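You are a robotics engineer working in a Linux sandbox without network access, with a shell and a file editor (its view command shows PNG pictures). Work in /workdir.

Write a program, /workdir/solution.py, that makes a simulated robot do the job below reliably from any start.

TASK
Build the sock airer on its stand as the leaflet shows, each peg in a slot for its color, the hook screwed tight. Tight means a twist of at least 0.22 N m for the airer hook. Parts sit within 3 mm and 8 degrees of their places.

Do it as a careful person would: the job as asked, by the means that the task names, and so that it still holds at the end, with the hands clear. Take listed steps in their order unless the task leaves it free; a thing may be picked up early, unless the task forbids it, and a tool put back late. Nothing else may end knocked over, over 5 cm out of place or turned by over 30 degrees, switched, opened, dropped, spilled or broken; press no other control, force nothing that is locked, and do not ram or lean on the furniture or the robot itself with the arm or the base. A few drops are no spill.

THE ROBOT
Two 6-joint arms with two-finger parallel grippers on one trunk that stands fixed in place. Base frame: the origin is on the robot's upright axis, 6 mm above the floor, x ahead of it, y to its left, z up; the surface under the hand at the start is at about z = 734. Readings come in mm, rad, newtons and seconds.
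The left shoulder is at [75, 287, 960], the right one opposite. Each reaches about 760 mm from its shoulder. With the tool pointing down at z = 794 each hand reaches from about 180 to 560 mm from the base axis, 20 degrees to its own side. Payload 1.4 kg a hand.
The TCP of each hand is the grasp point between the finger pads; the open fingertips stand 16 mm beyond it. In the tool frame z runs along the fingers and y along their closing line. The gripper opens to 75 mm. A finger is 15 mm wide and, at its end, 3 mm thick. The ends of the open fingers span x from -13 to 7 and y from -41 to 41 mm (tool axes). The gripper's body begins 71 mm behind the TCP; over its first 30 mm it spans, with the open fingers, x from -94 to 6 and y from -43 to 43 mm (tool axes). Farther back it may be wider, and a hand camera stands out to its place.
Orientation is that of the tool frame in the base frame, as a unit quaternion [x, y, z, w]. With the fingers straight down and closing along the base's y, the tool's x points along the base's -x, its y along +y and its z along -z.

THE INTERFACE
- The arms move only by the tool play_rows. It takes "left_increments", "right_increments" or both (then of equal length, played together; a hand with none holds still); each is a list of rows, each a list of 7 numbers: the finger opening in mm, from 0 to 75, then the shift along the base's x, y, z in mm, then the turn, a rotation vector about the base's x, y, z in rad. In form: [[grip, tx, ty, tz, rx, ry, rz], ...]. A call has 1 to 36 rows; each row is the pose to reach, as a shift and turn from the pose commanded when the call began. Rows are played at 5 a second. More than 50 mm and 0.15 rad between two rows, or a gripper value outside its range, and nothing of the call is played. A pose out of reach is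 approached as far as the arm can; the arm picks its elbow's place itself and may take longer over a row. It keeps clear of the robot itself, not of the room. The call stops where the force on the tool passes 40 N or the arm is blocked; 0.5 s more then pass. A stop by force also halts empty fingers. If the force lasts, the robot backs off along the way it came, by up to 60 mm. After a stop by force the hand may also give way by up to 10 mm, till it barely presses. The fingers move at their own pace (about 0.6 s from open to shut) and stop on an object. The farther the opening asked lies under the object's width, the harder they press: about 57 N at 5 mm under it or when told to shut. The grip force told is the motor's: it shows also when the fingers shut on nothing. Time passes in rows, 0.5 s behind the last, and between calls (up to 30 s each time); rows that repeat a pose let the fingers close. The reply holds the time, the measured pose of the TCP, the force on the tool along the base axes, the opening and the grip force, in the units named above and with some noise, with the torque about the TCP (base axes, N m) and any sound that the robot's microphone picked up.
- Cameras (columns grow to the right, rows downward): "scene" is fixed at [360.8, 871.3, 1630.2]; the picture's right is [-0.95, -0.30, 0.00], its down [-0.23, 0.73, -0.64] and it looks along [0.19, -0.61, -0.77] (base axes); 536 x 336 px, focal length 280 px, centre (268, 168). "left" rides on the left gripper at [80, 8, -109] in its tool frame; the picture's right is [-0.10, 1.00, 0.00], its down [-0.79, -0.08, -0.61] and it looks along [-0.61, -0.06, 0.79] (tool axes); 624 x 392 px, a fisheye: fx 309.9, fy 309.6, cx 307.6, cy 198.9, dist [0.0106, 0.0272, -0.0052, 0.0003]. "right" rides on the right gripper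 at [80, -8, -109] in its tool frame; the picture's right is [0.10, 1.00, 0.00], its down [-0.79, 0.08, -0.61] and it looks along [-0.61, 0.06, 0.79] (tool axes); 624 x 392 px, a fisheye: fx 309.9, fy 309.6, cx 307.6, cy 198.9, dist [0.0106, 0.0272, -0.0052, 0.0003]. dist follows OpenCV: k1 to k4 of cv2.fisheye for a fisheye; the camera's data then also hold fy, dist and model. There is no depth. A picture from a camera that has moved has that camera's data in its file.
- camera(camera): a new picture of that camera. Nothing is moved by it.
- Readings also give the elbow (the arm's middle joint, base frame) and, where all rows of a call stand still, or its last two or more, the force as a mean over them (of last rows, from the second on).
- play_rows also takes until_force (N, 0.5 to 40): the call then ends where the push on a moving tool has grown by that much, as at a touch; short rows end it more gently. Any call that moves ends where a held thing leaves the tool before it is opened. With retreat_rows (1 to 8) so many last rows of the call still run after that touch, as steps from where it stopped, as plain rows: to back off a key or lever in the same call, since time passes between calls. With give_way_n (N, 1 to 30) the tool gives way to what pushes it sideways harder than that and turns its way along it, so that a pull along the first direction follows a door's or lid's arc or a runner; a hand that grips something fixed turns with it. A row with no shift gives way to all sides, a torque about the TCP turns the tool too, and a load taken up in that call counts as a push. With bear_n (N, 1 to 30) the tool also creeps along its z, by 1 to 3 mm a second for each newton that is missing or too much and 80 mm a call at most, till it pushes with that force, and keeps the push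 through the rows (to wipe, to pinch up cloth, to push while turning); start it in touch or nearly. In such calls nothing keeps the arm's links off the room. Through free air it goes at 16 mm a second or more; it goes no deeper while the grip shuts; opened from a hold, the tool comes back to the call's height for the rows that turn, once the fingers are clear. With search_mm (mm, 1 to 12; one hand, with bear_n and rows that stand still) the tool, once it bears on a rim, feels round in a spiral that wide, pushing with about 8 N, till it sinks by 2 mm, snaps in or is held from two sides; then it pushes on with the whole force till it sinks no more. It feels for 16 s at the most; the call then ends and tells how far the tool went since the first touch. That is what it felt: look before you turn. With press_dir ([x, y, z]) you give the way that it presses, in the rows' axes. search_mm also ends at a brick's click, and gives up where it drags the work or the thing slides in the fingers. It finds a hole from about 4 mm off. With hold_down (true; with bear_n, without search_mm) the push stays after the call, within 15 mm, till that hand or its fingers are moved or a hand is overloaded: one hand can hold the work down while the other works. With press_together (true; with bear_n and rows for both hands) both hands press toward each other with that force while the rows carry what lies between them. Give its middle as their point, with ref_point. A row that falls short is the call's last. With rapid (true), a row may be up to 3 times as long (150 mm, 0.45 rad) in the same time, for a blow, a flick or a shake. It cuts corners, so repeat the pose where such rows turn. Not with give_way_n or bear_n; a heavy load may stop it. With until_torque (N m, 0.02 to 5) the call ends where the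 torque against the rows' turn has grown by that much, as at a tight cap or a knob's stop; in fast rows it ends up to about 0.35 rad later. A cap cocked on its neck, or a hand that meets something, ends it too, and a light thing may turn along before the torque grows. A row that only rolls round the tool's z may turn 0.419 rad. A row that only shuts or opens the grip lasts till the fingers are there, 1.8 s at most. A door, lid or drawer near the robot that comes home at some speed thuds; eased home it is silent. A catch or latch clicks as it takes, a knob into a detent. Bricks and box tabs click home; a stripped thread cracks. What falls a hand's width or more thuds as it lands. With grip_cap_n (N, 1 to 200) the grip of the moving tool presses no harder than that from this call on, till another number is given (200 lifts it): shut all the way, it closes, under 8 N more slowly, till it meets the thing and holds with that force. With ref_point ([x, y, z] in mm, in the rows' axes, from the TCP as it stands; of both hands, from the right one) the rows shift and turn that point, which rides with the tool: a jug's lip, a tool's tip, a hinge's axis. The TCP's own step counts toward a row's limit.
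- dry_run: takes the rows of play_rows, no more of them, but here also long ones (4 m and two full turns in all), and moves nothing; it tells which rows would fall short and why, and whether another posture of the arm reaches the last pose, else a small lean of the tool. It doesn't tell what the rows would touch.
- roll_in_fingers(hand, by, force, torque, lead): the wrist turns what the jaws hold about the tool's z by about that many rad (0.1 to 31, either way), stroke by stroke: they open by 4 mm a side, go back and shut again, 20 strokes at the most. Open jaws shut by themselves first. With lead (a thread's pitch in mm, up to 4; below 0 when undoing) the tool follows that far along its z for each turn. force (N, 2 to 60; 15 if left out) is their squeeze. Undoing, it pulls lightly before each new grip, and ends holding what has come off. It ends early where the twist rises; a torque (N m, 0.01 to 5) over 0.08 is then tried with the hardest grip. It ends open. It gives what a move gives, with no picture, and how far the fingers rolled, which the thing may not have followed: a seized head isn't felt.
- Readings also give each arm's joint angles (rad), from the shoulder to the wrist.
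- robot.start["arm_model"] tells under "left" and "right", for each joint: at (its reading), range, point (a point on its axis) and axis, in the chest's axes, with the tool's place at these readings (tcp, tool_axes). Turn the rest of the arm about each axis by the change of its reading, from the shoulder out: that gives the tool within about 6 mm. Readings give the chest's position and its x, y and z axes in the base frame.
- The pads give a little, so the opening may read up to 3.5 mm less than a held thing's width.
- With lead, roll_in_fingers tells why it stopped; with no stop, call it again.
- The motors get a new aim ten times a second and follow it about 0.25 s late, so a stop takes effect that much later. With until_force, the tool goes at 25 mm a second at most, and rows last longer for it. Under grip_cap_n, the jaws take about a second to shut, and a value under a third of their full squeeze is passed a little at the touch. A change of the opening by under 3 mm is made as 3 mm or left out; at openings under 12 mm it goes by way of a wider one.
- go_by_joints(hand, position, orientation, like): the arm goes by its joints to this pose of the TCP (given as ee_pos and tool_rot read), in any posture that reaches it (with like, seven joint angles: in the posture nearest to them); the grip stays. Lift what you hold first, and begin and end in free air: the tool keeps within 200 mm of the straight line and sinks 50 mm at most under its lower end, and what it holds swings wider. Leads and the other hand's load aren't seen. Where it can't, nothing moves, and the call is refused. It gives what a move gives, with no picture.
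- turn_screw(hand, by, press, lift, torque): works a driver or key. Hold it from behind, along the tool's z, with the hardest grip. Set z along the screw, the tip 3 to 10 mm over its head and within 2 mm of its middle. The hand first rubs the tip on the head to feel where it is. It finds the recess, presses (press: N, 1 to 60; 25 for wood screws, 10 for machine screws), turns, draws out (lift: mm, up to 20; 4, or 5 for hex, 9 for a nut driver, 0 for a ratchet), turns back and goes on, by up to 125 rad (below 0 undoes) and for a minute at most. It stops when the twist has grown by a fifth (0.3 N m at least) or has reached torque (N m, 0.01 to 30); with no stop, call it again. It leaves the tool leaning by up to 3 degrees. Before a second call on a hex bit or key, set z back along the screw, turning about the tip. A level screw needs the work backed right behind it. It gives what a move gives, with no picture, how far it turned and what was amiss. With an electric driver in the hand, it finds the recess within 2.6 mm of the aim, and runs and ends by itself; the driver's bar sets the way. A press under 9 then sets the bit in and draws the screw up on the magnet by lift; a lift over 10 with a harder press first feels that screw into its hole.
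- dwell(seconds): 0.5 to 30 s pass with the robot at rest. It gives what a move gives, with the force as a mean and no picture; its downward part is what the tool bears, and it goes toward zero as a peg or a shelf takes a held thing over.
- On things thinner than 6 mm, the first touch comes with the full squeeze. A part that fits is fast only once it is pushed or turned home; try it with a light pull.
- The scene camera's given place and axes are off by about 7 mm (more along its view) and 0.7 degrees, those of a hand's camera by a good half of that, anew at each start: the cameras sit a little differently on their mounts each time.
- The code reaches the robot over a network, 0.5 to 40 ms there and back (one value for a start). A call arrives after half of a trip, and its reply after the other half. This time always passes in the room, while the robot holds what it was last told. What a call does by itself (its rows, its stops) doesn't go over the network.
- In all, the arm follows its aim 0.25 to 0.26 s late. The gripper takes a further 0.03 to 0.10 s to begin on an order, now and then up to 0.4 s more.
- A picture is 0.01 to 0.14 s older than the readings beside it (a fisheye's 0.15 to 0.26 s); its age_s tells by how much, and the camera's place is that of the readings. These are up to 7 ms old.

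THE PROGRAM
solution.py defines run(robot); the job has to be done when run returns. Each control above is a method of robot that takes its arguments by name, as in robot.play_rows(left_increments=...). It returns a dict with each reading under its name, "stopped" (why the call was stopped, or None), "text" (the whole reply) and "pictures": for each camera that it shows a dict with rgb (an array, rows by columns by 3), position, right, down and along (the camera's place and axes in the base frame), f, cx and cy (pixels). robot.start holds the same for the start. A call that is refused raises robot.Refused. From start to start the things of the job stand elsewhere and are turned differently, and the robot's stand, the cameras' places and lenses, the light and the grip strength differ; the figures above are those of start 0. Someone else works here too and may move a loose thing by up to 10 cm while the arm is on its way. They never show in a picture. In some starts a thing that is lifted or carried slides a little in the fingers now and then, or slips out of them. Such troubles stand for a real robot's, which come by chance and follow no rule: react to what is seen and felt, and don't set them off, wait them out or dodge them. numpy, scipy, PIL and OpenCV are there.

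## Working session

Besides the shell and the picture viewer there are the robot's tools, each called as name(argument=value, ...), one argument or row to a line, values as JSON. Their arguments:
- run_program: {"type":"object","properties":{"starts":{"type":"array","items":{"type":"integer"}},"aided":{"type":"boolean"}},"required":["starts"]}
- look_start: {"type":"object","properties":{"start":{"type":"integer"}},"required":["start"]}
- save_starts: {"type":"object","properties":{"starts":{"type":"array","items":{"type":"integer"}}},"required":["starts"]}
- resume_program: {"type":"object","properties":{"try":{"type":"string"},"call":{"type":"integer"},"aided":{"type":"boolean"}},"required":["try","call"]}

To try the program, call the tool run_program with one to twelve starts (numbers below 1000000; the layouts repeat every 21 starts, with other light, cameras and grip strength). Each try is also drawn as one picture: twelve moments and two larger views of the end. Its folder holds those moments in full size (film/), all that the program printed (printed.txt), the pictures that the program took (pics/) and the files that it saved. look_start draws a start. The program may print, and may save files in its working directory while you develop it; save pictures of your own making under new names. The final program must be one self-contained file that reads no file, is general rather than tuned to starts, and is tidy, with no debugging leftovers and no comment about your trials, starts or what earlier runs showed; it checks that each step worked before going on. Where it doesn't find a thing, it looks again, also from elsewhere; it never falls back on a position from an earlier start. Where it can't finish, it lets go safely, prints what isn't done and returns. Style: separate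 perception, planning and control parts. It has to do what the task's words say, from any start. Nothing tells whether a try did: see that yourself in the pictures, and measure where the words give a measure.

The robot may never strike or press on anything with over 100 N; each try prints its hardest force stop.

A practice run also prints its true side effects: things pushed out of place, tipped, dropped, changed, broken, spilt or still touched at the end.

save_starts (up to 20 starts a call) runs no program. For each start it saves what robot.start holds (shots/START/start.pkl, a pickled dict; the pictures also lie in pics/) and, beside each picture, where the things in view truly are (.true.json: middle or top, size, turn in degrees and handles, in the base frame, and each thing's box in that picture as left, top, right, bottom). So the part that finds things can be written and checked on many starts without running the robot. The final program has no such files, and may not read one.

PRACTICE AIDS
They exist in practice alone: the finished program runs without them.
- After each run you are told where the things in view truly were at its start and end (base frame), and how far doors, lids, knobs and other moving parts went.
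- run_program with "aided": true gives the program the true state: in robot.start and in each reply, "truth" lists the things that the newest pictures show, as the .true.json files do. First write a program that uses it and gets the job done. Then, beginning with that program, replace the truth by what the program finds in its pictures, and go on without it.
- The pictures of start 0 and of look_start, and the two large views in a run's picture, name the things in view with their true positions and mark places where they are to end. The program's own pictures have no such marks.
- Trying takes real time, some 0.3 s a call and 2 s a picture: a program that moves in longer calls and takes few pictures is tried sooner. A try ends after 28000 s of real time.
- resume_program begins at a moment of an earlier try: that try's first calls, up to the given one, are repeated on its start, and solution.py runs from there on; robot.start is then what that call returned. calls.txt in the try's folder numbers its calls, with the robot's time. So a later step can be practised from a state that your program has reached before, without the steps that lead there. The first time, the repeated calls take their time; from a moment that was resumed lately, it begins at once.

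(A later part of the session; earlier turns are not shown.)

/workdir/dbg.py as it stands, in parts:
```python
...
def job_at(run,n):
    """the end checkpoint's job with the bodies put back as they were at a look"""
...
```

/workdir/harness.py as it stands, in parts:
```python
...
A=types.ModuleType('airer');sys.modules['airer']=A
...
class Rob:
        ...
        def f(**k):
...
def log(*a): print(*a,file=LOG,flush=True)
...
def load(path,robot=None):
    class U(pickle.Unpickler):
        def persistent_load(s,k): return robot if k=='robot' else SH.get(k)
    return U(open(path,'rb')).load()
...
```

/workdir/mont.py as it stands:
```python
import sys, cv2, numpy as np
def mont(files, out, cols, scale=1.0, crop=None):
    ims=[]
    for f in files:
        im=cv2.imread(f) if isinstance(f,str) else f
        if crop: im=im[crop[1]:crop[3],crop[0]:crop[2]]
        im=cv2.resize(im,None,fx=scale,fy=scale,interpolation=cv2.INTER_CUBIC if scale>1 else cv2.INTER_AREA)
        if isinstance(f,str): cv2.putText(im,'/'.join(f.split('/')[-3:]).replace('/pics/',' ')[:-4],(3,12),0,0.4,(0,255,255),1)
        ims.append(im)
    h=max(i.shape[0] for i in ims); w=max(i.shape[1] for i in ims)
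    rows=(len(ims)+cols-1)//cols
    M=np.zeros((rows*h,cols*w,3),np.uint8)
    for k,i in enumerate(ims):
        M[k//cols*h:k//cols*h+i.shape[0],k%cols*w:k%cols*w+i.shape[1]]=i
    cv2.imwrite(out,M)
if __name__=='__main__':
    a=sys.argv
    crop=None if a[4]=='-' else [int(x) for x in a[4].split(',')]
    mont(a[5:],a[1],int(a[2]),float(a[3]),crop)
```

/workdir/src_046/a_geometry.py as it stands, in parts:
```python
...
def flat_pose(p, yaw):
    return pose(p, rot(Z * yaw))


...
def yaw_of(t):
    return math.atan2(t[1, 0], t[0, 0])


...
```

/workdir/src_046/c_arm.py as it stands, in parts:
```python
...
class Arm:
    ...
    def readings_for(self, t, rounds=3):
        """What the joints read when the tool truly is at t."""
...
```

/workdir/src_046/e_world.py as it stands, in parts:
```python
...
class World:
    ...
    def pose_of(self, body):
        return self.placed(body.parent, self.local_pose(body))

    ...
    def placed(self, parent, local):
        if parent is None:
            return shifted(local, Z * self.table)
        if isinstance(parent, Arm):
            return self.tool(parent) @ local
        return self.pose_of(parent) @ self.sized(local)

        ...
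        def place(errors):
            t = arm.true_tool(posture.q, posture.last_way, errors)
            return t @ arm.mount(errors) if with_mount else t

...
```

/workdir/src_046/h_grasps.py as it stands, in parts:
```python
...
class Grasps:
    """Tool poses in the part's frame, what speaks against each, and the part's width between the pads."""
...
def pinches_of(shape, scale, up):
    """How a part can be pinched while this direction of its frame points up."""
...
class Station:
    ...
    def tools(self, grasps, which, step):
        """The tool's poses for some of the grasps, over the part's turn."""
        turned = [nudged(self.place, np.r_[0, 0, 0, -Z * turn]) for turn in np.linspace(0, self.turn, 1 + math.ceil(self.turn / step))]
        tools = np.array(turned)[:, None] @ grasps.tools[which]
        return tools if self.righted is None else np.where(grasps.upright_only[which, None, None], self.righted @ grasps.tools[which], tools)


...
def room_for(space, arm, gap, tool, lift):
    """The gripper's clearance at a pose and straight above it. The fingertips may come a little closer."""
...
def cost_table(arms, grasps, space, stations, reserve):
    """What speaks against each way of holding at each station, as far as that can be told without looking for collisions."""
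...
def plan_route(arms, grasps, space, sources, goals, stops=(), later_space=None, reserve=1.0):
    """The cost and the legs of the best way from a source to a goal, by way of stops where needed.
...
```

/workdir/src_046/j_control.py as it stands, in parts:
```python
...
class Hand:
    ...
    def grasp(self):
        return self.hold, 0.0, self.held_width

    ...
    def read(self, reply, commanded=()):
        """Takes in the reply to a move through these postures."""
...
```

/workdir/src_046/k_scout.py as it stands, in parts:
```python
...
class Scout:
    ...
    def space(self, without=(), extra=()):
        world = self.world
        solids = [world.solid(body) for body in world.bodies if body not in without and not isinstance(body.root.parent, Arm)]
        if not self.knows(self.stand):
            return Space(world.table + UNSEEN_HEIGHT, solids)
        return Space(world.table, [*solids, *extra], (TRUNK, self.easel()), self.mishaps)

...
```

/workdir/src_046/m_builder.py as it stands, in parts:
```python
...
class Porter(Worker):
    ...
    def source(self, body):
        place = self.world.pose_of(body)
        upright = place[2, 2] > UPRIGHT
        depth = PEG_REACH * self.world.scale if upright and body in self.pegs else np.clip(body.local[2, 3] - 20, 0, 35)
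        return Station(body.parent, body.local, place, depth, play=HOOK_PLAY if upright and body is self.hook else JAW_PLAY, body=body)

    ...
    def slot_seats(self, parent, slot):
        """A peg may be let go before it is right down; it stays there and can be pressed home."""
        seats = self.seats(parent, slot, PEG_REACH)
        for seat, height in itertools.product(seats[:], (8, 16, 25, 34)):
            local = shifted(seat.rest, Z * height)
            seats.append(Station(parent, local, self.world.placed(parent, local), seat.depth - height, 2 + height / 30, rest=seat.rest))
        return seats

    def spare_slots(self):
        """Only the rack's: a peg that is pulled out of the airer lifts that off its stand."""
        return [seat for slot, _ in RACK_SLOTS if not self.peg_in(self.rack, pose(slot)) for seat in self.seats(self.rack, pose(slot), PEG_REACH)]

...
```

```bash
cd /workdir && cat dbg.py && cat src/g_space.py && cat src/b_shapes.py
```

```text
from harness import *
globals().update({k:v for k,v in A.__dict__.items() if not k.startswith('_') and k!='run'})
from mont import mont
U=np.r_[1,1,1,DEG,DEG,DEG]
def snap(run,n):
    W,arm,post,pic=load((glob.glob(f'/workdir/runs/{run}/dbg/{n:04d}.pkl')+glob.glob(f'/workdir/runs/{run}*/dbg/{n:04d}.pkl'))[0])
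    return W,View(arm,post,Picture(pic,arm.mount(),post.gap)),pic['rgb']
def resid(W,v,rgb,box,zoom=4,gain=6):
    im=cv2.resize(rgb[...,::-1],None,fx=zoom,fy=zoom,interpolation=cv2.INTER_CUBIC);c=W.camera(v);sol={b:W.solid(b) for b in W.bodies}
    for b in W.bodies:
        e=v.picture.find_edges(v.picture.predict_edges(c,sol[b],sol.values()),2.5)
        if not len(e.point): continue
        m=W.residuals(v,b,e)[0];p0=e.pixel-m[:,None]*e.normal
        for p,n,r in zip(p0,e.normal,m):
            P=lambda x:tuple((((x+0.5)*zoom-0.5)*8).astype(int))
            cv2.line(im,P(p),P(p+n*r*gain),(0,0,255),1,cv2.LINE_AA,3);cv2.circle(im,P(p),10,(255,0,0),-1,cv2.LINE_AA,3)
    return im[box[1]*zoom:box[3]*zoom,box[0]*zoom:box[2]*zoom]
import json
def views_of(run,a=0,b=10**9):
    J,_=load(f'/workdir/runs/{run}/ck_end.pkl');W=J.world;out=[]
    for f in sorted(glob.glob(f'/workdir/runs/{run}/pics/*.json')):
        n,side=os.path.basename(f)[:-5].split('_')[:2]
        if side=='scene' or not a<=int(n)<=b: continue
        c=json.load(open(f));c['rgb']=cv2.imread(f[:-4]+'png')[...,::-1];arm=W.arms[side]
        t=pose(c['position'],Rotation.from_matrix(np.array([c['right'],c['down'],c['along']]).T).as_matrix())
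        v=View(arm,Posture(arm.ik(t@inv(arm.camera_mount)),np.zeros(6),75),Picture(c,arm.mount(),75));v.rgb=c['rgb'];v.n=int(n);out.append(v)
    return J,W,out
def job_at(run,n):
    """the end checkpoint's job with the bodies put back as they were at a look"""
    J,_=load(f'/workdir/runs/{run}/ck_end.pkl');W,arm,post,pic=load(f'/workdir/runs/{run}/dbg/{n:04d}.pkl')
    old=J.world;m=dict(zip(old.declared,W.declared)) if hasattr(old,'declared') else None
    if m is None:
        by={b.block.start:b for b in getattr(W,'all_bodies',W.bodies)}
        m={b:by.get(b.block.start,b) for b in [J.rack,J.stand,J.hook,*J.strips,*J.pegs]}
    for k in ('rack','stand','spine','cover','hook'): setattr(J,k,m[getattr(J,k)])
    for k in ('bars','pegs','strips'): setattr(J,k,[m[b] for b in getattr(J,k)])
    J.world=W;J.mishaps=[]
    for h in J.hands.values(): h.world,h.arm,h.held=W,W.arms[h.side],next((b for b in W.bodies if b.parent is W.arms[h.side]),None)
    J.hands={h.arm:h for h in J.hands.values()}
    return J
# =============================================================================
# Planning 1: free space, ways through it, and places to look from.
# =============================================================================

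TRUNK = pose((0, 0, 700)), np.array([172.0, 400.0, 230.0])
FAR = 60.0


def shape_balls(shape, scale):
    """Points along the edges of a shape's bounds, as balls."""
    points = []
    for lo, hi in shape.bounds:
        longest = np.argmax(hi - lo)
        points += itertools.product(*(np.linspace(lo[k], hi[k], 2 + int((hi[k] - lo[k]) / 14) * (k == longest)) for k in range(3)))
    return np.c_[np.array(points) * scale, np.zeros(len(points))]


def carried(balls, t):
    return np.c_[apply(t, balls[:, :3]), balls[:, 3]]


class Space:
    """The table and boxes on it. Solids are (shape, pose, scale); mishaps are tool poses at which a step went wrong."""

    def __init__(self, floor, solids, fixtures=(TRUNK,), mishaps=()):
        boxes = [*fixtures] + [(t @ pose(scale * (lo + hi) / 2), scale * (hi - lo) / 2)
                               for shape, t, scale in solids for lo, hi in shape.bounds]
        self.floor, self.mishaps = floor, mishaps
        self.frames, self.halves = np.array([inv(t) for t, _ in boxes]), np.array([half for _, half in boxes])

    def risk(self, tools):
        """How many mishaps there have been near each tool pose."""
        return sum((np.linalg.norm((tools - t)[..., :3, 3], axis=-1) < 45) & ((tools * t)[..., :3, :3].sum((-1, -2)) > 2.88) for t in self.mishaps)

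    def box_distances(self, points, near=slice(None)):
        frames = self.frames[near]
        local = (points @ frames[:, :3, :3].reshape(-1, 3).T).reshape(len(points), -1, 3) + frames[:, :3, 3]
        beyond = np.abs(local) - self.halves[near]
        return np.sqrt((np.maximum(beyond, 0) ** 2).sum(2)) + np.minimum(beyond.max(2), 0)

    def clearance(self, t, balls, floor=True):
        """The least distance of balls that ride with each pose from anything, up to FAR."""
        middle = (balls[:, :3].min(0) + balls[:, :3].max(0)) / 2
        size = (np.linalg.norm(balls[:, :3] - middle, axis=1) + balls[:, 3]).max()
        result = []
        for one in np.reshape(t, (-1, 4, 4)):
            points = apply(one, balls[:, :3])
            lowest = (points[:, 2] - balls[:, 3]).min()
            least = min(FAR, lowest - self.floor if floor else FAR)
            near = self.box_distances(apply(one, middle[None]))[0] < size + FAR
            if near.any():
                least = min(least, (self.box_distances(points, near).min(1) - balls[:, 3]).min())
            result.append(least)
        return np.reshape(result, np.shape(t)[:-2])


def joint_line(arm, waypoints, length=32.0, turn=0.11):
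    """Postures along straight lines in joint space, in steps of at most this length and turn; without the first."""
    path = []
    for a, b in zip(waypoints[:-1], waypoints[1:]):
        t = arm.fk(np.linspace(a, b, 9))
        spin = np.arccos(np.clip((np.einsum('nij,nij->n', t[1:, :3, :3], t[:-1, :3, :3]) - 1) / 2, -1, 1))
        steps = 8 * max(np.linalg.norm(np.diff(t[:, :3, 3], axis=0), axis=1).max() / length, spin.max() / turn)
        path.append(np.linspace(a, b, max(1, math.ceil(steps)) + 1)[1:])
    return np.concatenate(path)


def find_way(arm, start, goal, space, balls):
    """Waypoints from one posture to another that keep clear, by raising the arm as far as needed."""
    def room_at(postures):
        return np.minimum(space.clearance(arm.true_tool(postures), balls), arm.self_room(postures))

    ends = room_at(np.array([start, goal]))
    places = arm.fk(np.array([start, goal]))[:, :3, 3]

    def raised(q, height, back):
        t = arm.fk(q)
        inward = (arm.foot - t[:3, 3]) * (1, 1, 0)
        back = np.clip(norm(inward) - 340, 0, back)
        for extra in range(0, 130, 10):
            via = arm.ik(shifted(t, Z * height + unit(inward) * (back + extra)))
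            if via[2] > min(q[2], 0.55):
                break
        return np.clip(via, arm.low + 0.03, arm.high - 0.03)

    def spare(waypoints):
        path = joint_line(arm, waypoints, 16, 0.08)
        away = np.linalg.norm(arm.fk(path)[:, None, :3, 3] - places, axis=2)
        needed = np.minimum(24, (np.minimum(ends, 24) - 4 + 0.2 * away).min(1))
        room = room_at(path)
        return (room - needed).min() - 100 * (room.min() < min(3, ends.min() - 3))

    def ways_out(q):
        steps = arm.ik(shifted(arm.fk(q), np.vstack([ring(radius, 0) for radius in (30, 65, 110)])))
        return [[q, step, raised(step, space.floor + 260 - arm.fk(q)[2, 3], 0)] for step in [q, *steps[arm.slack(steps) > 0]]]

    def ways():
        yield [start, goal]
        for top, back in ((25, 0), (60, 0), (100, 20), (150, 40), (100, 110), (210, 60)):
            yield [start, *(raised(q, places[:, 2].max() + top - place[2], back) for q, place in zip((start, goal), places)), goal]
        yield max(ways_out(start), key=spare) + max(ways_out(goal), key=spare)[::-1]

    best = (-25, None)
    for waypoints in ways():
        best = max(best, (spare(waypoints), waypoints), key=lambda way: way[0])
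        if best[0] >= 0:
            break
    return best[1]


def posture_at(arm, azimuth, radius, height, pitch, roll=0.0):
    """The posture with the tool leaning outward at this place; azimuth is toward the arm's own side."""
    heading = rot(Z * arm.sign * azimuth)
    t = pose(arm.foot + heading @ (radius, 0, height), heading @ rot(-Y * pitch) @ rot(Z * roll) @ DOWN)
    return np.clip(arm.ik(t), arm.low + 0.1, arm.high - 0.1)


def viewpoints(arm, lens, point, distance, roll=None, least_elbow=0.6):
    """Postures that show a point ahead of the fingers, the steepest and nearest first."""
    rolls = np.arange(-105, 106, 35) * DEG if roll is None else [roll]
    pitch, lean, spin, away = grid(np.arange(-10, 56, 8) * DEG, np.arange(-24, 25, 12) * DEG, rolls, distance * np.array([1, 1.15, 1.35, 1.6, 2]))
    heading = math.atan2(*(point - arm.foot)[1::-1])
    r = turns(2, heading) @ turns(1, -pitch) @ turns(0, lean) @ turns(2, spin) @ DOWN
    mount = arm.mount()
    sight = r @ (mount[:3, :3] @ lens.rays(lens.centre - (0, 0.27 * lens.f[1])))
    q = arm.readings_for(poses(point - sight * away[:, None] - r @ mount[:3, 3], r))
    cost = away / distance + 2.5 * (1 + sight[:, 2]) + 0.15 * np.abs(spin) + 0.3 * np.abs(lean)
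    q = q[np.argsort(cost)]
    return q[(arm.slack(q) > 0.1) & (q[:, 2] > least_elbow) & (arm.self_room(q) > 40)]
# =============================================================================
# The kit. Sizes are those of a kit of scale 1; the scale is measured at run time.
# =============================================================================

TABLE, WOOD, BROWN, DARK, STEEL, YELLOW, BLUE, RED, GREEN = range(9)


def corners(lo, hi):
    return np.array(list(itertools.product(*zip(lo, hi))), float)


def ring(radius, z, sides=12):
    a = np.arange(sides) * 2 * math.pi / sides
    return np.c_[radius * np.cos(a), radius * np.sin(a), np.full(sides, z)]


class Shape:
    """Convex pieces for hiding and collisions, and edge samples for fitting pictures.

    An edge sample is a row: point, tangent, the two face normals, rounding radius (-1: a hole's rim), material.
    """

    def __init__(self):
        self.pieces, self.planes, self.material, self.edges = [], [], [], []

    def solid(self, points, material):
        hull = ConvexHull(points)
        self.pieces.append(hull.points)
        self.planes.append(np.unique(hull.equations.round(6) + 0.0, axis=0))
        self.material.append(material)
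        return hull

    def edge(self, a, b, face_a, face_b, material, radius=0.0, spacing=4.0):
        a, b = np.array(a, float), np.array(b, float)
        count = int(max(1, min(40, round(norm(b - a) / spacing))))
        inset = radius * (np.array(face_a) + face_b)
        for t in (np.arange(count) + 1) / (count + 1):
            self.edges.append([*(a + t * (b - a) - inset), *unit(b - a), *face_a, *face_b, radius, material])

    def outline(self, points, material, radius=0.0, spacing=4.0):
        hull = ConvexHull(points)
        normals = hull.equations[:, :3]
        for i, (triangle, neighbours) in enumerate(zip(hull.simplices, hull.neighbors)):
            for k, j in enumerate(neighbours):
                if i < j and normals[i] @ normals[j] < 0.9995:
                    a, b = hull.points[np.delete(triangle, k)]
                    trim = radius * unit(b - a)
                    self.edge(a + trim, b - trim, normals[i], normals[j], material, radius, spacing)

    def add(self, points, material, radius=0.0, spacing=4.0):
        self.solid(points, material)
        self.outline(points, material, radius, spacing)

    def slotted_strip(self, length, height, slots):
        half, side, (sx, sy) = length / 2, STRIP_WIDTH / 2, np.array(SLOT) / 2
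        self.outline(corners((-half, -side, 0), (half, side, height)), WOOD)
        cuts = [-half] + [x + d for x in slots for d in (-sx, sx)] + [half]
        for a, b in zip(cuts[::2], cuts[1::2]):
            self.solid(corners((a, -sy, 0), (b, sy, height)), WOOD)
        for s in (-1, 1):
            self.solid(corners((-half, s * sy, 0), (half, s * side, height)), WOOD)
            for x in slots:
                self.edge((x - sx, s * sy, height), (x + sx, s * sy, height), Z, -s * Y, WOOD, spacing=3.5)
                self.edge((x + s * sx, -sy, height), (x + s * sx, sy, height), Z, -s * X, WOOD, spacing=2.5)

    def hole(self, x, z, radius, material, up=1):
        for out in ring(1, 0):
            self.edges.append([*(radius * out + (x, 0, z)), -out[1], out[0], 0, *(up * Z), *-out, -1.0, material])

    def pin(self, x, bottom, top):
        self.solid(corners((x - PIN_RADIUS, -PIN_RADIUS, bottom), (x + PIN_RADIUS, PIN_RADIUS, top)), STEEL)

    def boxes(self):
        return [(piece.min(0), piece.max(0)) for piece in self.pieces]

    def filling(self, count=250):
        """Points spread through what is made of the first piece's material."""
        points = np.random.default_rng(0).uniform(self.low, self.high, (20 * count, 3))
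        planes = self.planes[self.material == self.material[0]]
        return points[(planes[..., :3] @ points.T + planes[..., 3:] < 0).all(1).any(0)][:count]

    def done(self, *bounds):
        """Bounds are the few boxes that the arms keep clear of."""
        most = max(map(len, self.planes))
        self.planes = np.array([p[np.arange(most) % len(p)] for p in self.planes])
        self.low, self.high = np.vstack(self.pieces).min(0), np.vstack(self.pieces).max(0)
        self.bounds = np.array(bounds or [(self.low, self.high)], float)
        self.material, self.edges = np.array(self.material), np.array(self.edges, float).reshape(-1, 14)
        return self


STRIP_WIDTH, SLOT, PIN_RADIUS = 28.0, (18.0, 12.2), 4.0
BAR_LENGTH, BAR_HEIGHT, INNER_SLOT, OUTER_SLOT = 270.0, 12.0, 60.0, 115.0
SPINE_LENGTH, SPINE_HEIGHT, SPINE_BLOCKS, END_SLOT, NOTCH_PITCH, NOTCH_WIDTH = 336.0, 14.0, 22.0, 148.0, 100.0, 29.4
SIDE_PIN_TOP, STUD_TOP = 36.0, 47.0
COVER_LENGTH, COVER_HEIGHT = 228.0, 10.0
POST_PITCH, POST_TOP, POST_PIN_TOP = 50.0, 75.0, 97.0
RACK_SIZE, RACK_PITCH = (216.0, 200.0, 66.0), (54.0, 50.0)
RACK_PEGS = ((YELLOW, BLUE, YELLOW, BLUE), (BLUE, RED, BLUE, YELLOW), (YELLOW, BLUE, YELLOW, BLUE), (None, None, RED, YELLOW))
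CAP, PEG_NECK, PEG_REACH = (22.0, 16.0, 14.0), 13.7, 61.0
KNOB_RADIUS, KNOB_HEIGHT, KNOB_TOP, WIRE_RADIUS, LOOP_HEIGHT = 15.15, 15.9, 20.7, 2.0, 55.0
WIRE = np.array([(0, 0, 22), (0, 0, 33)] + [(16 * math.cos(a), 0, LOOP_HEIGHT + 16 * math.sin(a)) for a in np.linspace(-35, 190, 8) * DEG])


def make_bar():
    shape = Shape()
    shape.slotted_strip(BAR_LENGTH, BAR_HEIGHT, (-OUTER_SLOT, -INNER_SLOT, INNER_SLOT, OUTER_SLOT))
    shape.hole(0, BAR_HEIGHT, 4.5, WOOD)
    return shape.done()


def make_spine():
    shape, side = Shape(), STRIP_WIDTH / 2
    shape.slotted_strip(SPINE_LENGTH, SPINE_HEIGHT, (-END_SLOT, END_SLOT))
    for s in (-1, 1):
        for a, b in ((NOTCH_WIDTH / 2, NOTCH_PITCH - NOTCH_WIDTH / 2), (NOTCH_PITCH + NOTCH_WIDTH / 2, 124)):
            shape.add(corners((s * a, -side, SPINE_HEIGHT), (s * b, side, SPINE_BLOCKS)), WOOD, spacing=6)
        shape.hole(s * POST_PITCH, SPINE_BLOCKS, 4.4, WOOD)
        shape.pin(s * NOTCH_PITCH, SPINE_HEIGHT, SIDE_PIN_TOP)
    shape.pin(0, SPINE_HEIGHT, STUD_TOP)
    return shape.done(((-SPINE_LENGTH / 2, -side, 0), (SPINE_LENGTH / 2, side, SPINE_HEIGHT)),
                      *[box for box in shape.boxes() if box[0][2] == SPINE_HEIGHT])


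def make_cover():
    shape = Shape()
    shape.add(corners((-COVER_LENGTH / 2, -STRIP_WIDTH / 2, 0), (COVER_LENGTH / 2, STRIP_WIDTH / 2, COVER_HEIGHT)), BROWN)
    for x in (-NOTCH_PITCH, 0, NOTCH_PITCH):
        shape.hole(x, COVER_HEIGHT, 4.5, BROWN)
    return shape.done()


def make_stand():
    shape = Shape()
    shape.add(corners((-85, -40, 0), (85, 40, 10)), DARK, 1.0, 7)
    for x in (-POST_PITCH, POST_PITCH):
        shape.add(corners((x - 15, -25, 0), (x + 15, 25, POST_TOP)), DARK, 1.0, 5)
        shape.pin(x, POST_TOP, POST_PIN_TOP)
    return shape.done(*shape.boxes())


def make_rack():
    shape, (x, y, z) = Shape(), np.array(RACK_SIZE) * (0.5, 0.5, 1)
    shape.add(corners((-x, -y, z - 10), (x, y, z)), DARK, spacing=10)
    for s in (-1, 1):
        shape.add(corners((s * x, -y, 0), (s * (x - 8), y, z - 10)), DARK, spacing=14)
    return shape.done()


def make_peg(colour):
    """Its origin is under the cap, where it rests on a slot."""
    shape, (x, y, z) = Shape(), np.array(CAP) * (0.5, 0.5, 1)
    shape.add(corners((-x, -y, 0), (x, y, z)), colour, 2.0, 3.5)
    shape.add(corners((-8.4, -5.6, -PEG_NECK), (8.4, 5.6, 0)), colour)
    for profile in (((8, PEG_NECK), (6.2, 32)), ((6.2, 32), (7.3, 38), (7.3, 51), (3.4, PEG_REACH))):
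        shape.add([(a * half, b * 5, -depth) for half, depth in profile for a in (-1, 1) for b in (-1, 1)], colour)
    return shape.done(shape.boxes()[0], ((-8, -5, -PEG_REACH), (8, 5, 0)))


def make_hook():
    """Its origin is in the knob's open face; the loop lies in the x-z plane."""
    shape = Shape()
    shape.add(np.r_[ring(KNOB_RADIUS, 0), ring(KNOB_RADIUS, KNOB_HEIGHT), ring(10.7, KNOB_TOP)], GREEN, spacing=3.5)
    shape.hole(0, 0, 4.2, GREEN, up=-1)
    blob = WIRE_RADIUS * np.r_[np.eye(3), -np.eye(3)]
    for a, b in zip(WIRE[:-1], WIRE[1:]):
        shape.solid(np.r_[a + blob, b + blob], STEEL)
    loop = [((-x, -1.5, bottom), (x, 1.5, top)) for x, bottom, top in ((7, KNOB_TOP, 72), (12.5, 42, 68), (17, 47, 62))]
    return shape.done(((-12.5, -12.5, 0), (12.5, 12.5, KNOB_TOP)), *loop)


BAR, SPINE, COVER, STAND, RACK, HOOK = make_bar(), make_spine(), make_cover(), make_stand(), make_rack(), make_hook()
PEGS = {colour: make_peg(colour) for colour in (YELLOW, BLUE, RED)}
RACK_SLOTS = [(np.array([(i - 1.5) * RACK_PITCH[0], (j - 1.5) * RACK_PITCH[1], RACK_SIZE[2]]), colour)
              for j, row in enumerate(RACK_PEGS) for i, colour in enumerate(row) if colour]
```

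```bash
cd /workdir && cat t46.py && cat dry3.sh && ls runs/047_start37/dbg | grep pkl | awk -F. '$1>780 && $1<830' | tr '\n' ' '; cat src/c_arm.py
```

```text
"""offline dry run of the plans, with teleporting hands"""
from t20 import *
import sys,traceback
class Dry(Builder):
    def take(s,h,leg):
        b=leg.source.body;s.world.postures[h.arm]=Posture(h.arm.readings_for(shifted(leg.source.place,Z*leg.source.lift)@leg.grasp),np.zeros(6),leg.width)
        s.world.attach(b,h.arm,inv(leg.grasp),np.zeros(6));h.held,h.held_width,h.planned=b,leg.width,leg.grasp;b.local=nudged(np.eye(4),s.rng.normal(size=6)*(1.5,0,1.5,0,.03,0)*(b in s.pegs))@b.local;h.grip=leg.width
        s.out.append(h.side[0]+b.name[:2]+'%d'%(np.degrees(np.arccos(-(leg.source.place@leg.grasp)[2,2]))+.5)+('x' if b in s.pegs and leg.width>19*s.world.scale else ''))
    def put(s,h,g):
        if not find_way(h.arm,h.q,h.arm.readings_for(shifted(g.place,Z*g.lift)@inv(h.held.local)),s.space(),s.balls(h)): s.out[-1]+='NOWAY'
    def let_go(s,h,g):
        b,h.held=h.held,None
        s.out[-1]+='_' if g.parent is None else 'R' if g.parent is s.rack else 'T%d'%(g.turn/DEG) if g.turn else '^%.1f'%g.cost if g.cost else ''
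        s.world.attach(b,g.parent,settled(b.shape,s.world.scale,g.local) if g.parent is None else g.local,SEATED)
    def shove(s,b,p):
        s.out.append('PUSH%s(%d,%d)%s%d'%(b.name[:2],*p.way[:2],p.touch[0].side[0],np.degrees(np.arccos(-p.touch[1][2,2]))));s.mishaps.append(p.touch[1])
        b.local=s.world.local_to(None,nudged(p.place,s.rng.normal(size=6)*(4,4,0,0,0,.08)))
    def stroke(s,h,g,w,lo,hi):
        s.out.append('screw %s%d/%d'%(h.side[0],np.degrees(np.arccos(-g[2,2])),(hi-lo)/DEG));s.hook.local=HOOK_SEAT@flat_pose((0,0,0),s.yaw);h.rise=lambda *a:None;return True
    def press_home(s,peg):
        p=plan_touch(list(s.hands),s.space([peg]),[apply(s.world.pose_of(peg),Z*CAP[2]*s.world.scale)],-Z*s.pride(peg));s.out[-1]+='P%s%d'%(p[0].side[0],np.degrees(np.arccos(-p[1][2,2]))) if p else 'NOPRESS'
        peg.local=s.slot_of(peg)
    def open_slots(s): return sum(not s.peg_in(p,l) or s.pride(s.peg_in(p,l))>2.5 for p,l,c in s.slots() if c)
    def confirm(s,*a): pass
    def square_bars(s):
        for b in s.bars: b.local=b.local@flat_pose((0,0,0),0.04)
        Builder.square_bars(s)
    def guide(s,leg): leg.source.body.local=leg.goal.local;s.out.append('G%s%d/%d'%(leg.arm.side[0],np.degrees(np.arccos(-leg.grasp[2,2])),leg.grasp[0,3]))
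if __name__=='__main__':
  if len(sys.argv)!=2 or os.environ.get("QUIET"): A.note=lambda *a:None
  for k in map(int,sys.argv[1:] or range(21)):
    J,W=layout(k,Dry);table(J);J.out=[];J.rng=np.random.default_rng(k);J.yaw=k;t=time.time()
    for name,step in J.steps()[1:]:
        try: step();J.out.append('|')
        except Stuck as e: J.out.append('STUCK %s'%e)
    print(k,'%.0fs'%(time.time()-t),*J.out,flush=True)
#!/bin/bash
# dry3.sh K...   two at a time
printf "%s\n" "$@" | xargs -P2 -I{} sh -c 'QUIET=1 timeout 500 python3 t46.py {} > v/dry{}.txt 2>&1'; for k in "$@"; do cat v/dry$k.txt; done | sed 's/pe\([0-9]\)/\1/g' | cut -c1-330
0782.pkl 0790.pkl 0800.pkl 0809.pkl 0811.pkl 0816.pkl 0820.pkl 0822.pkl 0824.pkl # =============================================================================
# The arm: kinematics as read, and the errors that lie between reading and truth.
# =============================================================================

HANDS = ('left', 'right')
MOVING_JOINTS = [0, 1, 3, 4, 5, 6]
ELBOW_MIN, ELBOW_BENT = 0.2, 0.4  # near the straight elbow, the joints don't follow a pose well
STIFFNESS = np.array([80.0, 80.0, 80.0, 10.0, 10.0, 10.0])  # N m per rad that the command leads by
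FRICTION_LEAD = np.array([3.5, 10.0, 8.0, 6.0, 6.0, 3.5]) * 1e-3

# The error terms of one arm, and how large each may be before anything has been seen. The offsets turn the tool
# more than they shift it: the joints make up for them, but for SHIFT and TRIM and by MOST_TRIM at the most.
# DRIFT is what the other terms leave unexplained.
BASE, OFFSET, SAG, PLAY, BACKLASH, MOUNT, DRIFT, TRIM, SHIFT = (slice(a, a + 6) for a in range(0, 54, 6))
ERROR_SIGMA = np.r_[[1.5, 1.5, 1.5], np.array([0.5, 1.0, 1.0]) * DEG,
                    np.array([0.7, 0.7, 0.7, 3.5, 2.5, 2.5]) * DEG,
                    np.array([0, 0.08, 0.15, 0.4, 0.4, 0.3]) * DEG,
                    np.array([0, 0, 0, 0.1, 0.12, 0.08]) * DEG,
                    np.array([0.15, 0.04, 0.04, 0.04, 0.05, 0.05]) * DEG,
                    [3.5, 3.5, 3.5], np.array([0.4, 0.4, 0.4]) * DEG,
                    [0.8, 0.8, 0.8], np.array([0.13, 0.13, 0.13]) * DEG,
                    np.full(6, 0.6 * DEG), [4.5, 4.5, 4]]
MOST_TRIM = 0.15

# The robot's own bulk: the middle and half size of the trunk's slab, and balls about the wrist's joints and, in the tool frame, the left hand.
SLAB = np.array([(0, 0, 827), (151, 421, 25)])
BASE_RADIUS, UPPER_ARM_RADIUS, WRIST_RADII = 37.0, 33.0, (58.0, 47.0)
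HAND_BULK = np.array([(-27, 0, -80, 53), (85, 8, -122, 30), (-68, 46, -59, 35), (-68, -46, -59, 35),
                      (-10, 45, -55, 37), (-10, -45, -55, 37), (-2, 37, 3, 25), (-2, -37, 3, 25)])


def turns(axis, angles):
    """Rotation matrices about one of the coordinate axes."""
    r = np.zeros(np.shape(angles) + (3, 3))
    i, j = (axis + 1) % 3, (axis + 2) % 3
    r[..., axis, axis] = 1
    r[..., i, i] = r[..., j, j] = np.cos(angles)
    r[..., j, i] = np.sin(angles)
    r[..., i, j] = -r[..., j, i]
    return r


class Arm:
    """A swivel, three pitch joints in one plane, a wrist yaw and a roll. The right arm mirrors the left.

    Places in the arm's plane are complex numbers: reach + 1j * height.
    """

    def __init__(self, start, side):
        model = start['arm_model'][side]
        self.side = side
        self.sign = 1 if side == 'left' else -1
        mirror = np.array([1, self.sign, 1])
        self.mirror = np.outer(np.r_[mirror, 1], np.r_[mirror, 1])
        at, axes, points, limits = (np.array(model[k])[MOVING_JOINTS] for k in ('at', 'axis', 'point', 'range'))
        points = points + start['chest position']
        self.low, self.high = limits.T.copy()
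        self.low[2] = ELBOW_MIN
        wrist = points[4] + axes[4] * ((points[5] - points[4]) @ axes[4])
        self.to_wrist = np.array(model['tool_axes']) @ (wrist - model['tcp'] - start['chest position']) * mirror
        self.foot = points[0] * (1, 1, 0)
        radial = np.array([math.cos(at[0]), -self.sign * math.sin(at[0]), 0])
        chain = np.array([complex((p - self.foot) @ radial, p[2]) for p in (*points[1:4], wrist)])
        self.shoulder = chain[0]
        self.links = np.diff(chain) * np.exp(1j * np.cumsum(at[1:4]))
        self.errors = np.zeros(len(ERROR_SIGMA))
        self.camera_mount = None
        self.levers = 1000 * self.jacobian(self.ik(pose(self.foot + (380, 0, 830), DOWN)))[:3].T

    def chain(self, q):
        """Shoulder, elbow, fore wrist and wrist in the base frame."""
        links = self.links * np.exp(-1j * np.cumsum(q[..., 1:4], -1))
        places = self.shoulder + np.cumsum(np.concatenate([0 * links[..., :1], links], -1), -1)
        swivel = -self.sign * q[..., :1]
        return self.foot + np.stack([places.real * np.cos(swivel), places.real * np.sin(swivel), places.imag], -1)

    def fk(self, q):
        q = np.asarray(q, float)
        t = np.zeros(q.shape[:-1] + (4, 4))
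        t[..., :3, :3] = (turns(2, -q[..., 0]) @ turns(1, q[..., 1:4].sum(-1) - math.pi)
                          @ turns(0, q[..., 4] - math.pi / 2) @ turns(2, q[..., 5]) @ DOWN)
        t[..., :3, 3] = self.chain(q)[..., 3, :] * (1, self.sign, 1) - t[..., :3, :3] @ self.to_wrist
        t[..., 3, 3] = 1
        return t * self.mirror

    def ik(self, t, least_elbow=-np.inf):
        """Joint angles for tool poses. Beyond reach the elbow's angle falls under its limit."""
        t = t * self.mirror
        r = t[..., :3, :3]
        wrist = t[..., :3, 3] + r @ self.to_wrist - self.foot * (1, self.sign, 1)
        swivel = np.arctan2(wrist[..., 1], wrist[..., 0])
        r = turns(2, -swivel) @ r
        pitch = math.pi - np.arctan2(r[..., 0, 2], -r[..., 2, 2])
        lean = np.arcsin(np.clip(r[..., 1, 2], -1, 1))
        r = turns(0, -lean) @ turns(1, math.pi - pitch) @ r @ DOWN
        span = np.hypot(wrist[..., 0], wrist[..., 1]) + 1j * wrist[..., 2] - self.shoulder - self.links[2] * np.exp(-1j * pitch)
        a, b = np.abs(self.links[:2])
        cosine = (np.abs(span) ** 2 - a * a - b * b) / (2 * a * b)
        elbow = np.arccos(np.clip(cosine, -1, 1)) + np.angle(self.links[1] / self.links[0]) - np.maximum(cosine - 1, 0)
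        elbow = np.maximum(elbow, least_elbow)
        shoulder = np.angle((self.links[0] + self.links[1] * np.exp(-1j * elbow)) / span)
        return np.stack([-swivel, shoulder, elbow, pitch - shoulder - elbow, lean + math.pi / 2,
                         np.arctan2(r[..., 1, 0], r[..., 0, 0])], -1)

    def bent(self, q):
        """The postures, with the tool pulled in a little where the arm is stretched."""
        return np.where(q[..., 2:3] < ELBOW_BENT, self.ik(self.fk(q), ELBOW_BENT), q)

    def jacobian(self, q):
        """The tool's shift in m and turn in rad for each rad of each joint."""
        t = self.fk(q + np.r_[np.zeros((1, 6)), 1e-5 * np.eye(6)])
        spin = t[1:, :3, :3] @ t[0, :3, :3].T
        return np.c_[(t[1:, :3, 3] - t[0, :3, 3]) / 1000, spin[:, 2, 1], spin[:, 0, 2], spin[:, 1, 0]].T * 1e5

    def lead_for(self, q, force, twist=0.0):
        """By how much the command has to lead for the tool to exert a force, and a twist about the upright."""
        return self.jacobian(q).T @ np.r_[force, 0, 0, twist] / STIFFNESS

    def loads(self, q):
        """Roughly what gravity loads each joint with, in N m."""
        shoulder, elbow, fore, wrist = np.moveaxis(self.chain(q), -2, 0)
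        t = self.fk(q)
        hand = t[..., :3, 3] + t[..., :3, :3] @ (-35, 0, -90)
        frame = turns(2, -self.sign * q[..., 0])
        yaw_axis = self.sign * (frame @ turns(1, q[..., 1:4].sum(-1) - math.pi))[..., 0]

        def moment(axis, point, masses):
            lever = sum(mass * (place - point) for mass, place in masses)
            return 9.81e-3 * (lever[..., 0] * axis[..., 1] - lever[..., 1] * axis[..., 0])

        masses = [(1.4, (shoulder + elbow) / 2), (1.0, (elbow + fore) / 2), (0.4, fore), (0.4, wrist), (0.8, hand)]
        return np.stack([0 * q[..., 0], moment(frame[..., 1], shoulder, masses), moment(frame[..., 1], elbow, masses[1:]),
                         moment(frame[..., 1], fore, masses[3:]), moment(yaw_axis, wrist, masses[4:]),
                         moment(-self.sign * t[..., :3, 2], wrist, masses[4:])], -1)

    def joint_errors(self, q, last_way, errors):
        t, loads = self.fk(q), self.loads(q)
        shift = errors[..., SHIFT] - errors[..., OFFSET] @ self.levers
        trim = errors[..., TRIM] + 1000 * (self.ik(shifted(t, shift / 1000)) - self.ik(t))
        trim /= np.maximum(1, np.abs(trim).max(-1, keepdims=True) / MOST_TRIM)
        return (trim + errors[..., OFFSET] + errors[..., SAG] * loads + errors[..., PLAY] * np.tanh(loads / 0.05)
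                - errors[..., BACKLASH] * last_way)

    def base_error(self, errors):
        centre = self.foot + Z * self.shoulder.imag
        return nudged(pose(centre), errors[..., BASE]) @ pose(-centre)

    def true_tool(self, q, last_way=0, errors=None):
        """Where the tool truly is when the joints read q."""
        errors = self.errors if errors is None else errors
        q = np.asarray(q, float)
        return nudged(self.base_error(errors) @ self.fk(q + self.joint_errors(q, last_way, errors)), errors[..., DRIFT])

    def readings_for(self, t, rounds=3):
        """What the joints read when the tool truly is at t."""
        true = self.ik(inv(self.base_error(self.errors)) @ nudged(t, -self.errors[DRIFT]))
        q = true - self.errors[OFFSET]
        near = self.slack(q) > -0.25
        for _ in range(rounds):
            q[near] = true[near] - self.joint_errors(np.clip(q[near], self.low, self.high), 0, self.errors)
        return q

    def slack(self, q):
        """How far the joints stay inside their ranges."""
        return np.minimum(q - self.low, self.high - q).min(-1)

    def self_room(self, q):
        """How far wrist and hand keep from the trunk, the arm's base and the upper arm."""
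        t, chain = self.fk(q), self.chain(q)
        hand = (HAND_BULK[:, :3] * (1, self.sign, 1)) @ np.swapaxes(t[..., :3, :3], -1, -2) + t[..., None, :3, 3]
        points, shoulder = np.concatenate([chain[..., 2:, :], hand], -2), chain[..., :1, :]

        def from_limb(limb):
            along = np.clip(((points - shoulder) * limb).sum(-1, keepdims=True) / (limb * limb).sum(-1, keepdims=True), 0, 1)
            return np.linalg.norm(points - shoulder - along * limb, axis=-1)

        room = np.min([np.linalg.norm(np.maximum(np.abs(points - SLAB[0]) - SLAB[1], 0), axis=-1),
                       from_limb(-80 * Z) - BASE_RADIUS, from_limb(chain[..., 1:2, :] - shoulder) - UPPER_ARM_RADIUS], 0)
        return (room - np.r_[WRIST_RADII, HAND_BULK[:, 3]]).min(-1)

    def mount(self, errors=None):
        """The camera's pose in the tool frame."""
        return nudged(self.camera_mount, (self.errors if errors is None else errors)[..., MOUNT])

    def joints_from(self, reply):
        """The joint readings, sharpened by the reading of the TCP."""
        q = np.array(reply[self.side + '_joint angles'])[MOVING_JOINTS]
        jacobian = 1000 * self.jacobian(q)[:3]
        miss = reply[self.side + '_ee_pos'] - self.fk(q)[:3, 3]
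        return q + jacobian.T @ np.linalg.solve(jacobian @ jacobian.T + 1e5 * np.eye(3), miss)


# The gripper in the tool frame. A finger's outline as the camera sees it: x, y beyond the pad, z.
FINGER_OUTLINE = np.array([(-84, 3.5, -66), (-33, 0.7, -18), (-6, 0, 14), (5.5, 0, 15.3), (6.8, 2.4, 13.5),
                           (7.3, 6.6, -14), (7, 22, -50), (7, 25.5, -66)])
FULL_GAP = 75.0


def finger_outline(side, gap, steps=6):
    along = np.linspace(0, len(FINGER_OUTLINE) - 1, steps * (len(FINGER_OUTLINE) - 1) + 1)
    points = np.stack([np.interp(along, range(len(FINGER_OUTLINE)), column) for column in FINGER_OUTLINE.T], 1)
    return (points + Y * gap / 2) * (1, side, 1)


@functools.lru_cache(64)
def gripper_balls(gap, sign=0):
    """Balls (x, y, z, radius) that stand for the gripper's fingers and body, and for the camera of the arm with this sign."""
    balls = []
    for z in (14, 10, 5, 0, -6, -13, -21, -30, -40, -52, -66):
        front, back = np.interp(z, (-66, -18, 14), (-82, -31, -4.5)), np.interp(z, (-66, 0, 14), (0, 5, 4))
        radius = np.interp(z, (-66, -50, -14, 14), (14, 12, 3.8, 1.5))
        for x in np.linspace(front, back, 2 + int((back - front) / (radius + 3))):
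            balls += [(x, side * (gap / 2 + radius), z, radius) for side in (-1, 1)]
    balls += [(x, y, -84, 16) for x in (-82, -63, -44, -25, -6) for y in (-36, -18, 0, 18, 36)]
    balls += [(-44, 0, -122, 40), (-44, 0, -170, 42), (86, 9 * sign, -117, 21)]
    balls += [(x, sign * (x + 44) / 14, -120, 7) for x in range(0, 65, 9)]
    return np.array(balls)
```

```bash
cd /workdir && cat > t92.py <<'E'
from dbg import *
A.note=lambda *a:None
J=job_at('047_start37',809);W=J.world
slots=[e for e in J.slots() if e[2]==YELLOW]
slot=max([e for e in slots if abs(e[0].local[0,3])<20],key=lambda e:W.placed(*e[:2])[0,3])
print(W.placed(*slot[:2])[:3,3], yaw_of(J.hook.local)/DEG, yaw_of(W.pose_of(J.hook))/DEG, W.scale)
pegs=[p for p in J.pegs if p.shape is PEGS[YELLOW]]
G=Grasps.of(pinches_of(pegs[0].shape,W.scale,Z));arms=list(J.hands)
goals=J.slot_seats(*slot[:2])
for yaw in [yaw_of(J.hook.local)/DEG]+list(range(0,180,20)):
    J.hook.local=flat_pose(J.hook.local[:3,3],yaw*DEG);sp=J.space();o=[]
    for res in (1,0.5):
        c,legs=plan_route(arms,G,sp,[J.source(p) for p in pegs],goals,J.spare_slots(),reserve=res)
        o.append('%.1f %s'%(c,[(l.arm.side,round(np.degrees(np.arccos(-l.grasp[2,2]))),round(l.width),round(l.goal.cost,1)) for l in legs]))
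    print(round(yaw),o)
    if len(o) and yaw!=int(yaw):
        tab=cost_table(arms,G,sp,goals,0.5).reshape(len(goals),2,-1)
        for k,a,g in np.argwhere(np.isfinite(tab)):
            t=goals[k].place@G.tools[g]
            print('   ',k,arms[a].side,round(np.degrees(np.arccos(-t[2,2]))),round(G.widths[g]),'cost %.1f'%tab[k,a,g],'elbow %.2f'%arms[a].readings_for(t)[2],'room %.1f'%room_for(sp,arms[a],G.widths[g]+12,t,goals[k].lift),'%.1f'%room_for(sp,arms[a],G.widths[g]+5,t,goals[k].lift))
E
python3 t92.py
```

```text
[642.5  47.9 842.5] 149.96776230868863 -125.1219403397267 0.9571597350207426
150 ['inf []', 'inf []']
    0 left 64 15 cost 0.4 elbow 1.47 room -22.2 -22.2
    0 left 60 15 cost 0.3 elbow 1.38 room -20.5 -20.5
    0 left 56 15 cost 0.3 elbow 1.27 room -9.7 -9.7
    0 left 52 15 cost 0.2 elbow 1.14 room -5.2 -5.2
    0 left 48 15 cost 0.5 elbow 0.99 room -5.5 -5.5
    0 right 64 15 cost 0.8 elbow 0.96 room -22.2 -22.2
    1 left 64 15 cost 0.4 elbow 1.47 room -22.2 -22.2
    1 left 60 15 cost 0.3 elbow 1.38 room -20.5 -20.5
    1 left 56 15 cost 0.3 elbow 1.27 room -9.7 -9.7
    1 left 52 15 cost 0.2 elbow 1.14 room -5.2 -5.2
    1 left 48 15 cost 0.5 elbow 0.99 room -5.5 -5.5
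    1 right 64 15 cost 0.8 elbow 0.96 room -22.2 -22.2
    2 left 64 15 cost 2.7 elbow 1.46 room -23.7 -23.7
    2 left 60 15 cost 2.6 elbow 1.37 room -12.9 -12.9
    2 left 56 15 cost 2.5 elbow 1.26 room -2.1 -5.0
    2 left 52 15 cost 2.5 elbow 1.13 room -1.0 -4.3
    2 left 48 15 cost 2.8 elbow 0.97 room -3.4 -4.9
    2 right 64 15 cost 3.0 elbow 0.95 room -23.7 -23.7
    3 left 64 15 cost 2.9 elbow 1.45 room -16.0 -16.0
    3 left 60 15 cost 2.9 elbow 1.36 room -5.2 -5.2
    3 left 56 15 cost 2.8 elbow 1.25 room -1.3 -4.7
    3 left 52 15 cost 2.8 elbow 1.11 room -0.7 -3.8
    3 left 48 15 cost 3.1 elbow 0.95 room -1.4 -4.9
    3 right 64 15 cost 3.3 elbow 0.93 room -16.0 -16.0
    4 left 64 15 cost 3.2 elbow 1.45 room -7.4 -7.4
    4 left 60 15 cost 3.2 elbow 1.35 room -1.3 -4.7
    4 left 56 15 cost 3.1 elbow 1.23 room -1.5 -4.9
    4 left 52 15 cost 3.1 elbow 1.10 room -0.7 -3.8
    4 left 48 15 cost 3.4 elbow 0.93 room 0.2 -2.6
    4 right 64 15 cost 3.6 elbow 0.92 room -7.4 -7.4
    5 left 64 15 cost 3.5 elbow 1.44 room -0.8 -4.3
    5 left 60 15 cost 3.5 elbow 1.33 room -1.3 -4.7
    5 left 56 15 cost 3.4 elbow 1.22 room -1.5 -4.9
    5 left 52 15 cost 3.4 elbow 1.08 room -0.1 -2.9
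    5 left 48 15 cost 3.7 elbow 0.90 room 2.4 -0.1
    5 right 64 15 cost 3.9 elbow 0.90 room -0.8 -4.3
    6 left 64 15 cost 2.7 elbow 1.46 room -23.7 -23.7
    6 left 60 15 cost 2.6 elbow 1.37 room -12.9 -12.9
    6 left 56 15 cost 2.5 elbow 1.26 room -2.1 -5.0
    6 left 52 15 cost 2.5 elbow 1.13 room -1.0 -4.3
    6 left 48 15 cost 2.8 elbow 0.97 room -3.4 -4.9
    6 right 64 15 cost 3.0 elbow 0.95 room -23.7 -23.7
    7 left 64 15 cost 2.9 elbow 1.45 room -16.0 -16.0
    7 left 60 15 cost 2.9 elbow 1.36 room -5.2 -5.2
    7 left 56 15 cost 2.8 elbow 1.25 room -1.3 -4.7
    7 left 52 15 cost 2.8 elbow 1.11 room -0.7 -3.8
    7 left 48 15 cost 3.1 elbow 0.95 room -1.4 -4.9
    7 right 64 15 cost 3.3 elbow 0.93 room -16.0 -16.0
    8 left 64 15 cost 3.2 elbow 1.45 room -7.4 -7.4
    8 left 60 15 cost 3.2 elbow 1.35 room -1.3 -4.7
    8 left 56 15 cost 3.1 elbow 1.23 room -1.5 -4.9
    8 left 52 15 cost 3.1 elbow 1.10 room -0.7 -3.8
    8 left 48 15 cost 3.4 elbow 0.93 room 0.2 -2.6
    8 right 64 15 cost 3.6 elbow 0.92 room -7.4 -7.4
    9 left 64 15 cost 3.5 elbow 1.44 room -0.8 -4.3
    9 left 60 15 cost 3.5 elbow 1.33 room -1.3 -4.7
    9 left 56 15 cost 3.4 elbow 1.22 room -1.5 -4.9
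    9 left 52 15 cost 3.4 elbow 1.08 room -0.1 -2.9
    9 left 48 15 cost 3.7 elbow 0.90 room 2.4 -0.1
    9 right 64 15 cost 3.9 elbow 0.90 room -0.8 -4.3
0 ['inf []', 'inf []']
20 ['inf []', 'inf []']
40 ['inf []', "5.8 [('left', 60, 15, 2.8)]"]
60 ["5.5 [('left', 60, 15, 2.8)]", "5.5 [('left', 60, 15, 2.8)]"]
80 ["5.0 [('left', 60, 15, 3.1)]", "5.0 [('left', 60, 15, 3.1)]"]
100 ["5.1 [('left', 60, 15, 3.1)]", "5.1 [('left', 60, 15, 3.1)]"]
120 ["5.5 [('left', 60, 15, 2.8)]", "5.5 [('left', 60, 15, 2.8)]"]
140 ['inf []', "6.1 [('left', 60, 15, 3.1)]"]
160 ['inf []', 'inf []']
```

```bash
cd /workdir && cat > t93.py <<'E'
from dbg import *
import re
for d in sorted(glob.glob('runs/04[3-7]_start*'),key=lambda d:int(d.split('start')[1])%21):
    run=d[5:]
    try: lines=open(d+'/log.txt').read().split('\n')
    except: continue
    done=[int(l.split()[1]) for l in lines if 'PRINT' in l and 'Done: the hook' in l]
    if not done: continue
    n=0;rub=[]
    for l in lines:
        m=re.match(r'\s*look (\d+)',l)
        if m: n=int(m.group(1))
        if l.startswith('rubbed'): rub.append(n)
    fs=sorted(glob.glob(d+'/dbg/*.pkl'))
    if not fs: continue
    ns=np.array([int(f[-8:-4]) for f in fs])
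    def hy(n):
        W,*_=load(fs[np.searchsorted(ns,n,'right')-1]);h=[b for b in W.bodies if b.name=='hook'][0];s=[b for b in W.bodies if b.name=='spine'][0]
        return yaw_of(inv(W.pose_of(s))@W.pose_of(h))/DEG,W.scale
    try:
        a,b=hy(rub[-1])[0],hy(done[0])
        print(run,len(rub),'start %.0f end %.0f diff %.0f'%(a%180,b[0]%180,(a-b[0])%180),'scale %.3f'%b[1])
    except Exception as e: print(run,e)
E
grep -a -m3 "look" runs/047_start37/log.txt | cut -c1-120; python3 t93.py
```

```text
  look 48 l  0.90 
  look 50 l  0.88 
  look 52 l  0.88 
045_start0 1 start 15 end 11 diff 4 scale 0.989
047_start22 1 start 165 end 13 diff 152 scale 0.981
043_start1 2 start 45 end 81 diff 144 scale 0.981
045_start2 1 start 105 end 50 diff 55 scale 0.953
045_start4 1 start 15 end 63 diff 132 scale 1.076
044_start5 1 start 30 end 150 diff 59 scale 1.067
045_start6 2 start 0 end 115 diff 65 scale 0.930
044_start7 1 start 105 end 128 diff 157 scale 0.954
043_start7 1 start 165 end 137 diff 28 scale 0.955
045_start8 1 start 45 end 172 diff 53 scale 0.920
044_start9 1 start 90 end 116 diff 154 scale 1.044
043_start9 2 start 105 end 89 diff 17 scale 1.046
045_start10 1 start 150 end 126 diff 24 scale 0.939
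044_start11 1 start 30 end 99 diff 111 scale 0.934
045_start12 list index out of range
047_start34 1 start 45 end 25 diff 20 scale 0.943
043_start13 1 start 165 end 6 diff 159 scale 0.944
047_start35 1 start 15 end 133 diff 62 scale 1.020
047_start14 1 start 60 end 175 diff 65 scale 1.021
045_start15 1 start 105 end 50 diff 55 scale 0.934
047_start37 1 start 165 end 150 diff 15 scale 0.957
044_start16 1 start 135 end 28 diff 107 scale 0.957
043_start17 1 start 30 end 121 diff 89 scale 0.986
044_start18 1 start 165 end 17 diff 148 scale 1.007
045_start19 1 start 135 end 146 diff 169 scale 1.019
043_start20 1 start 105 end 33 diff 72 scale 0.947
```

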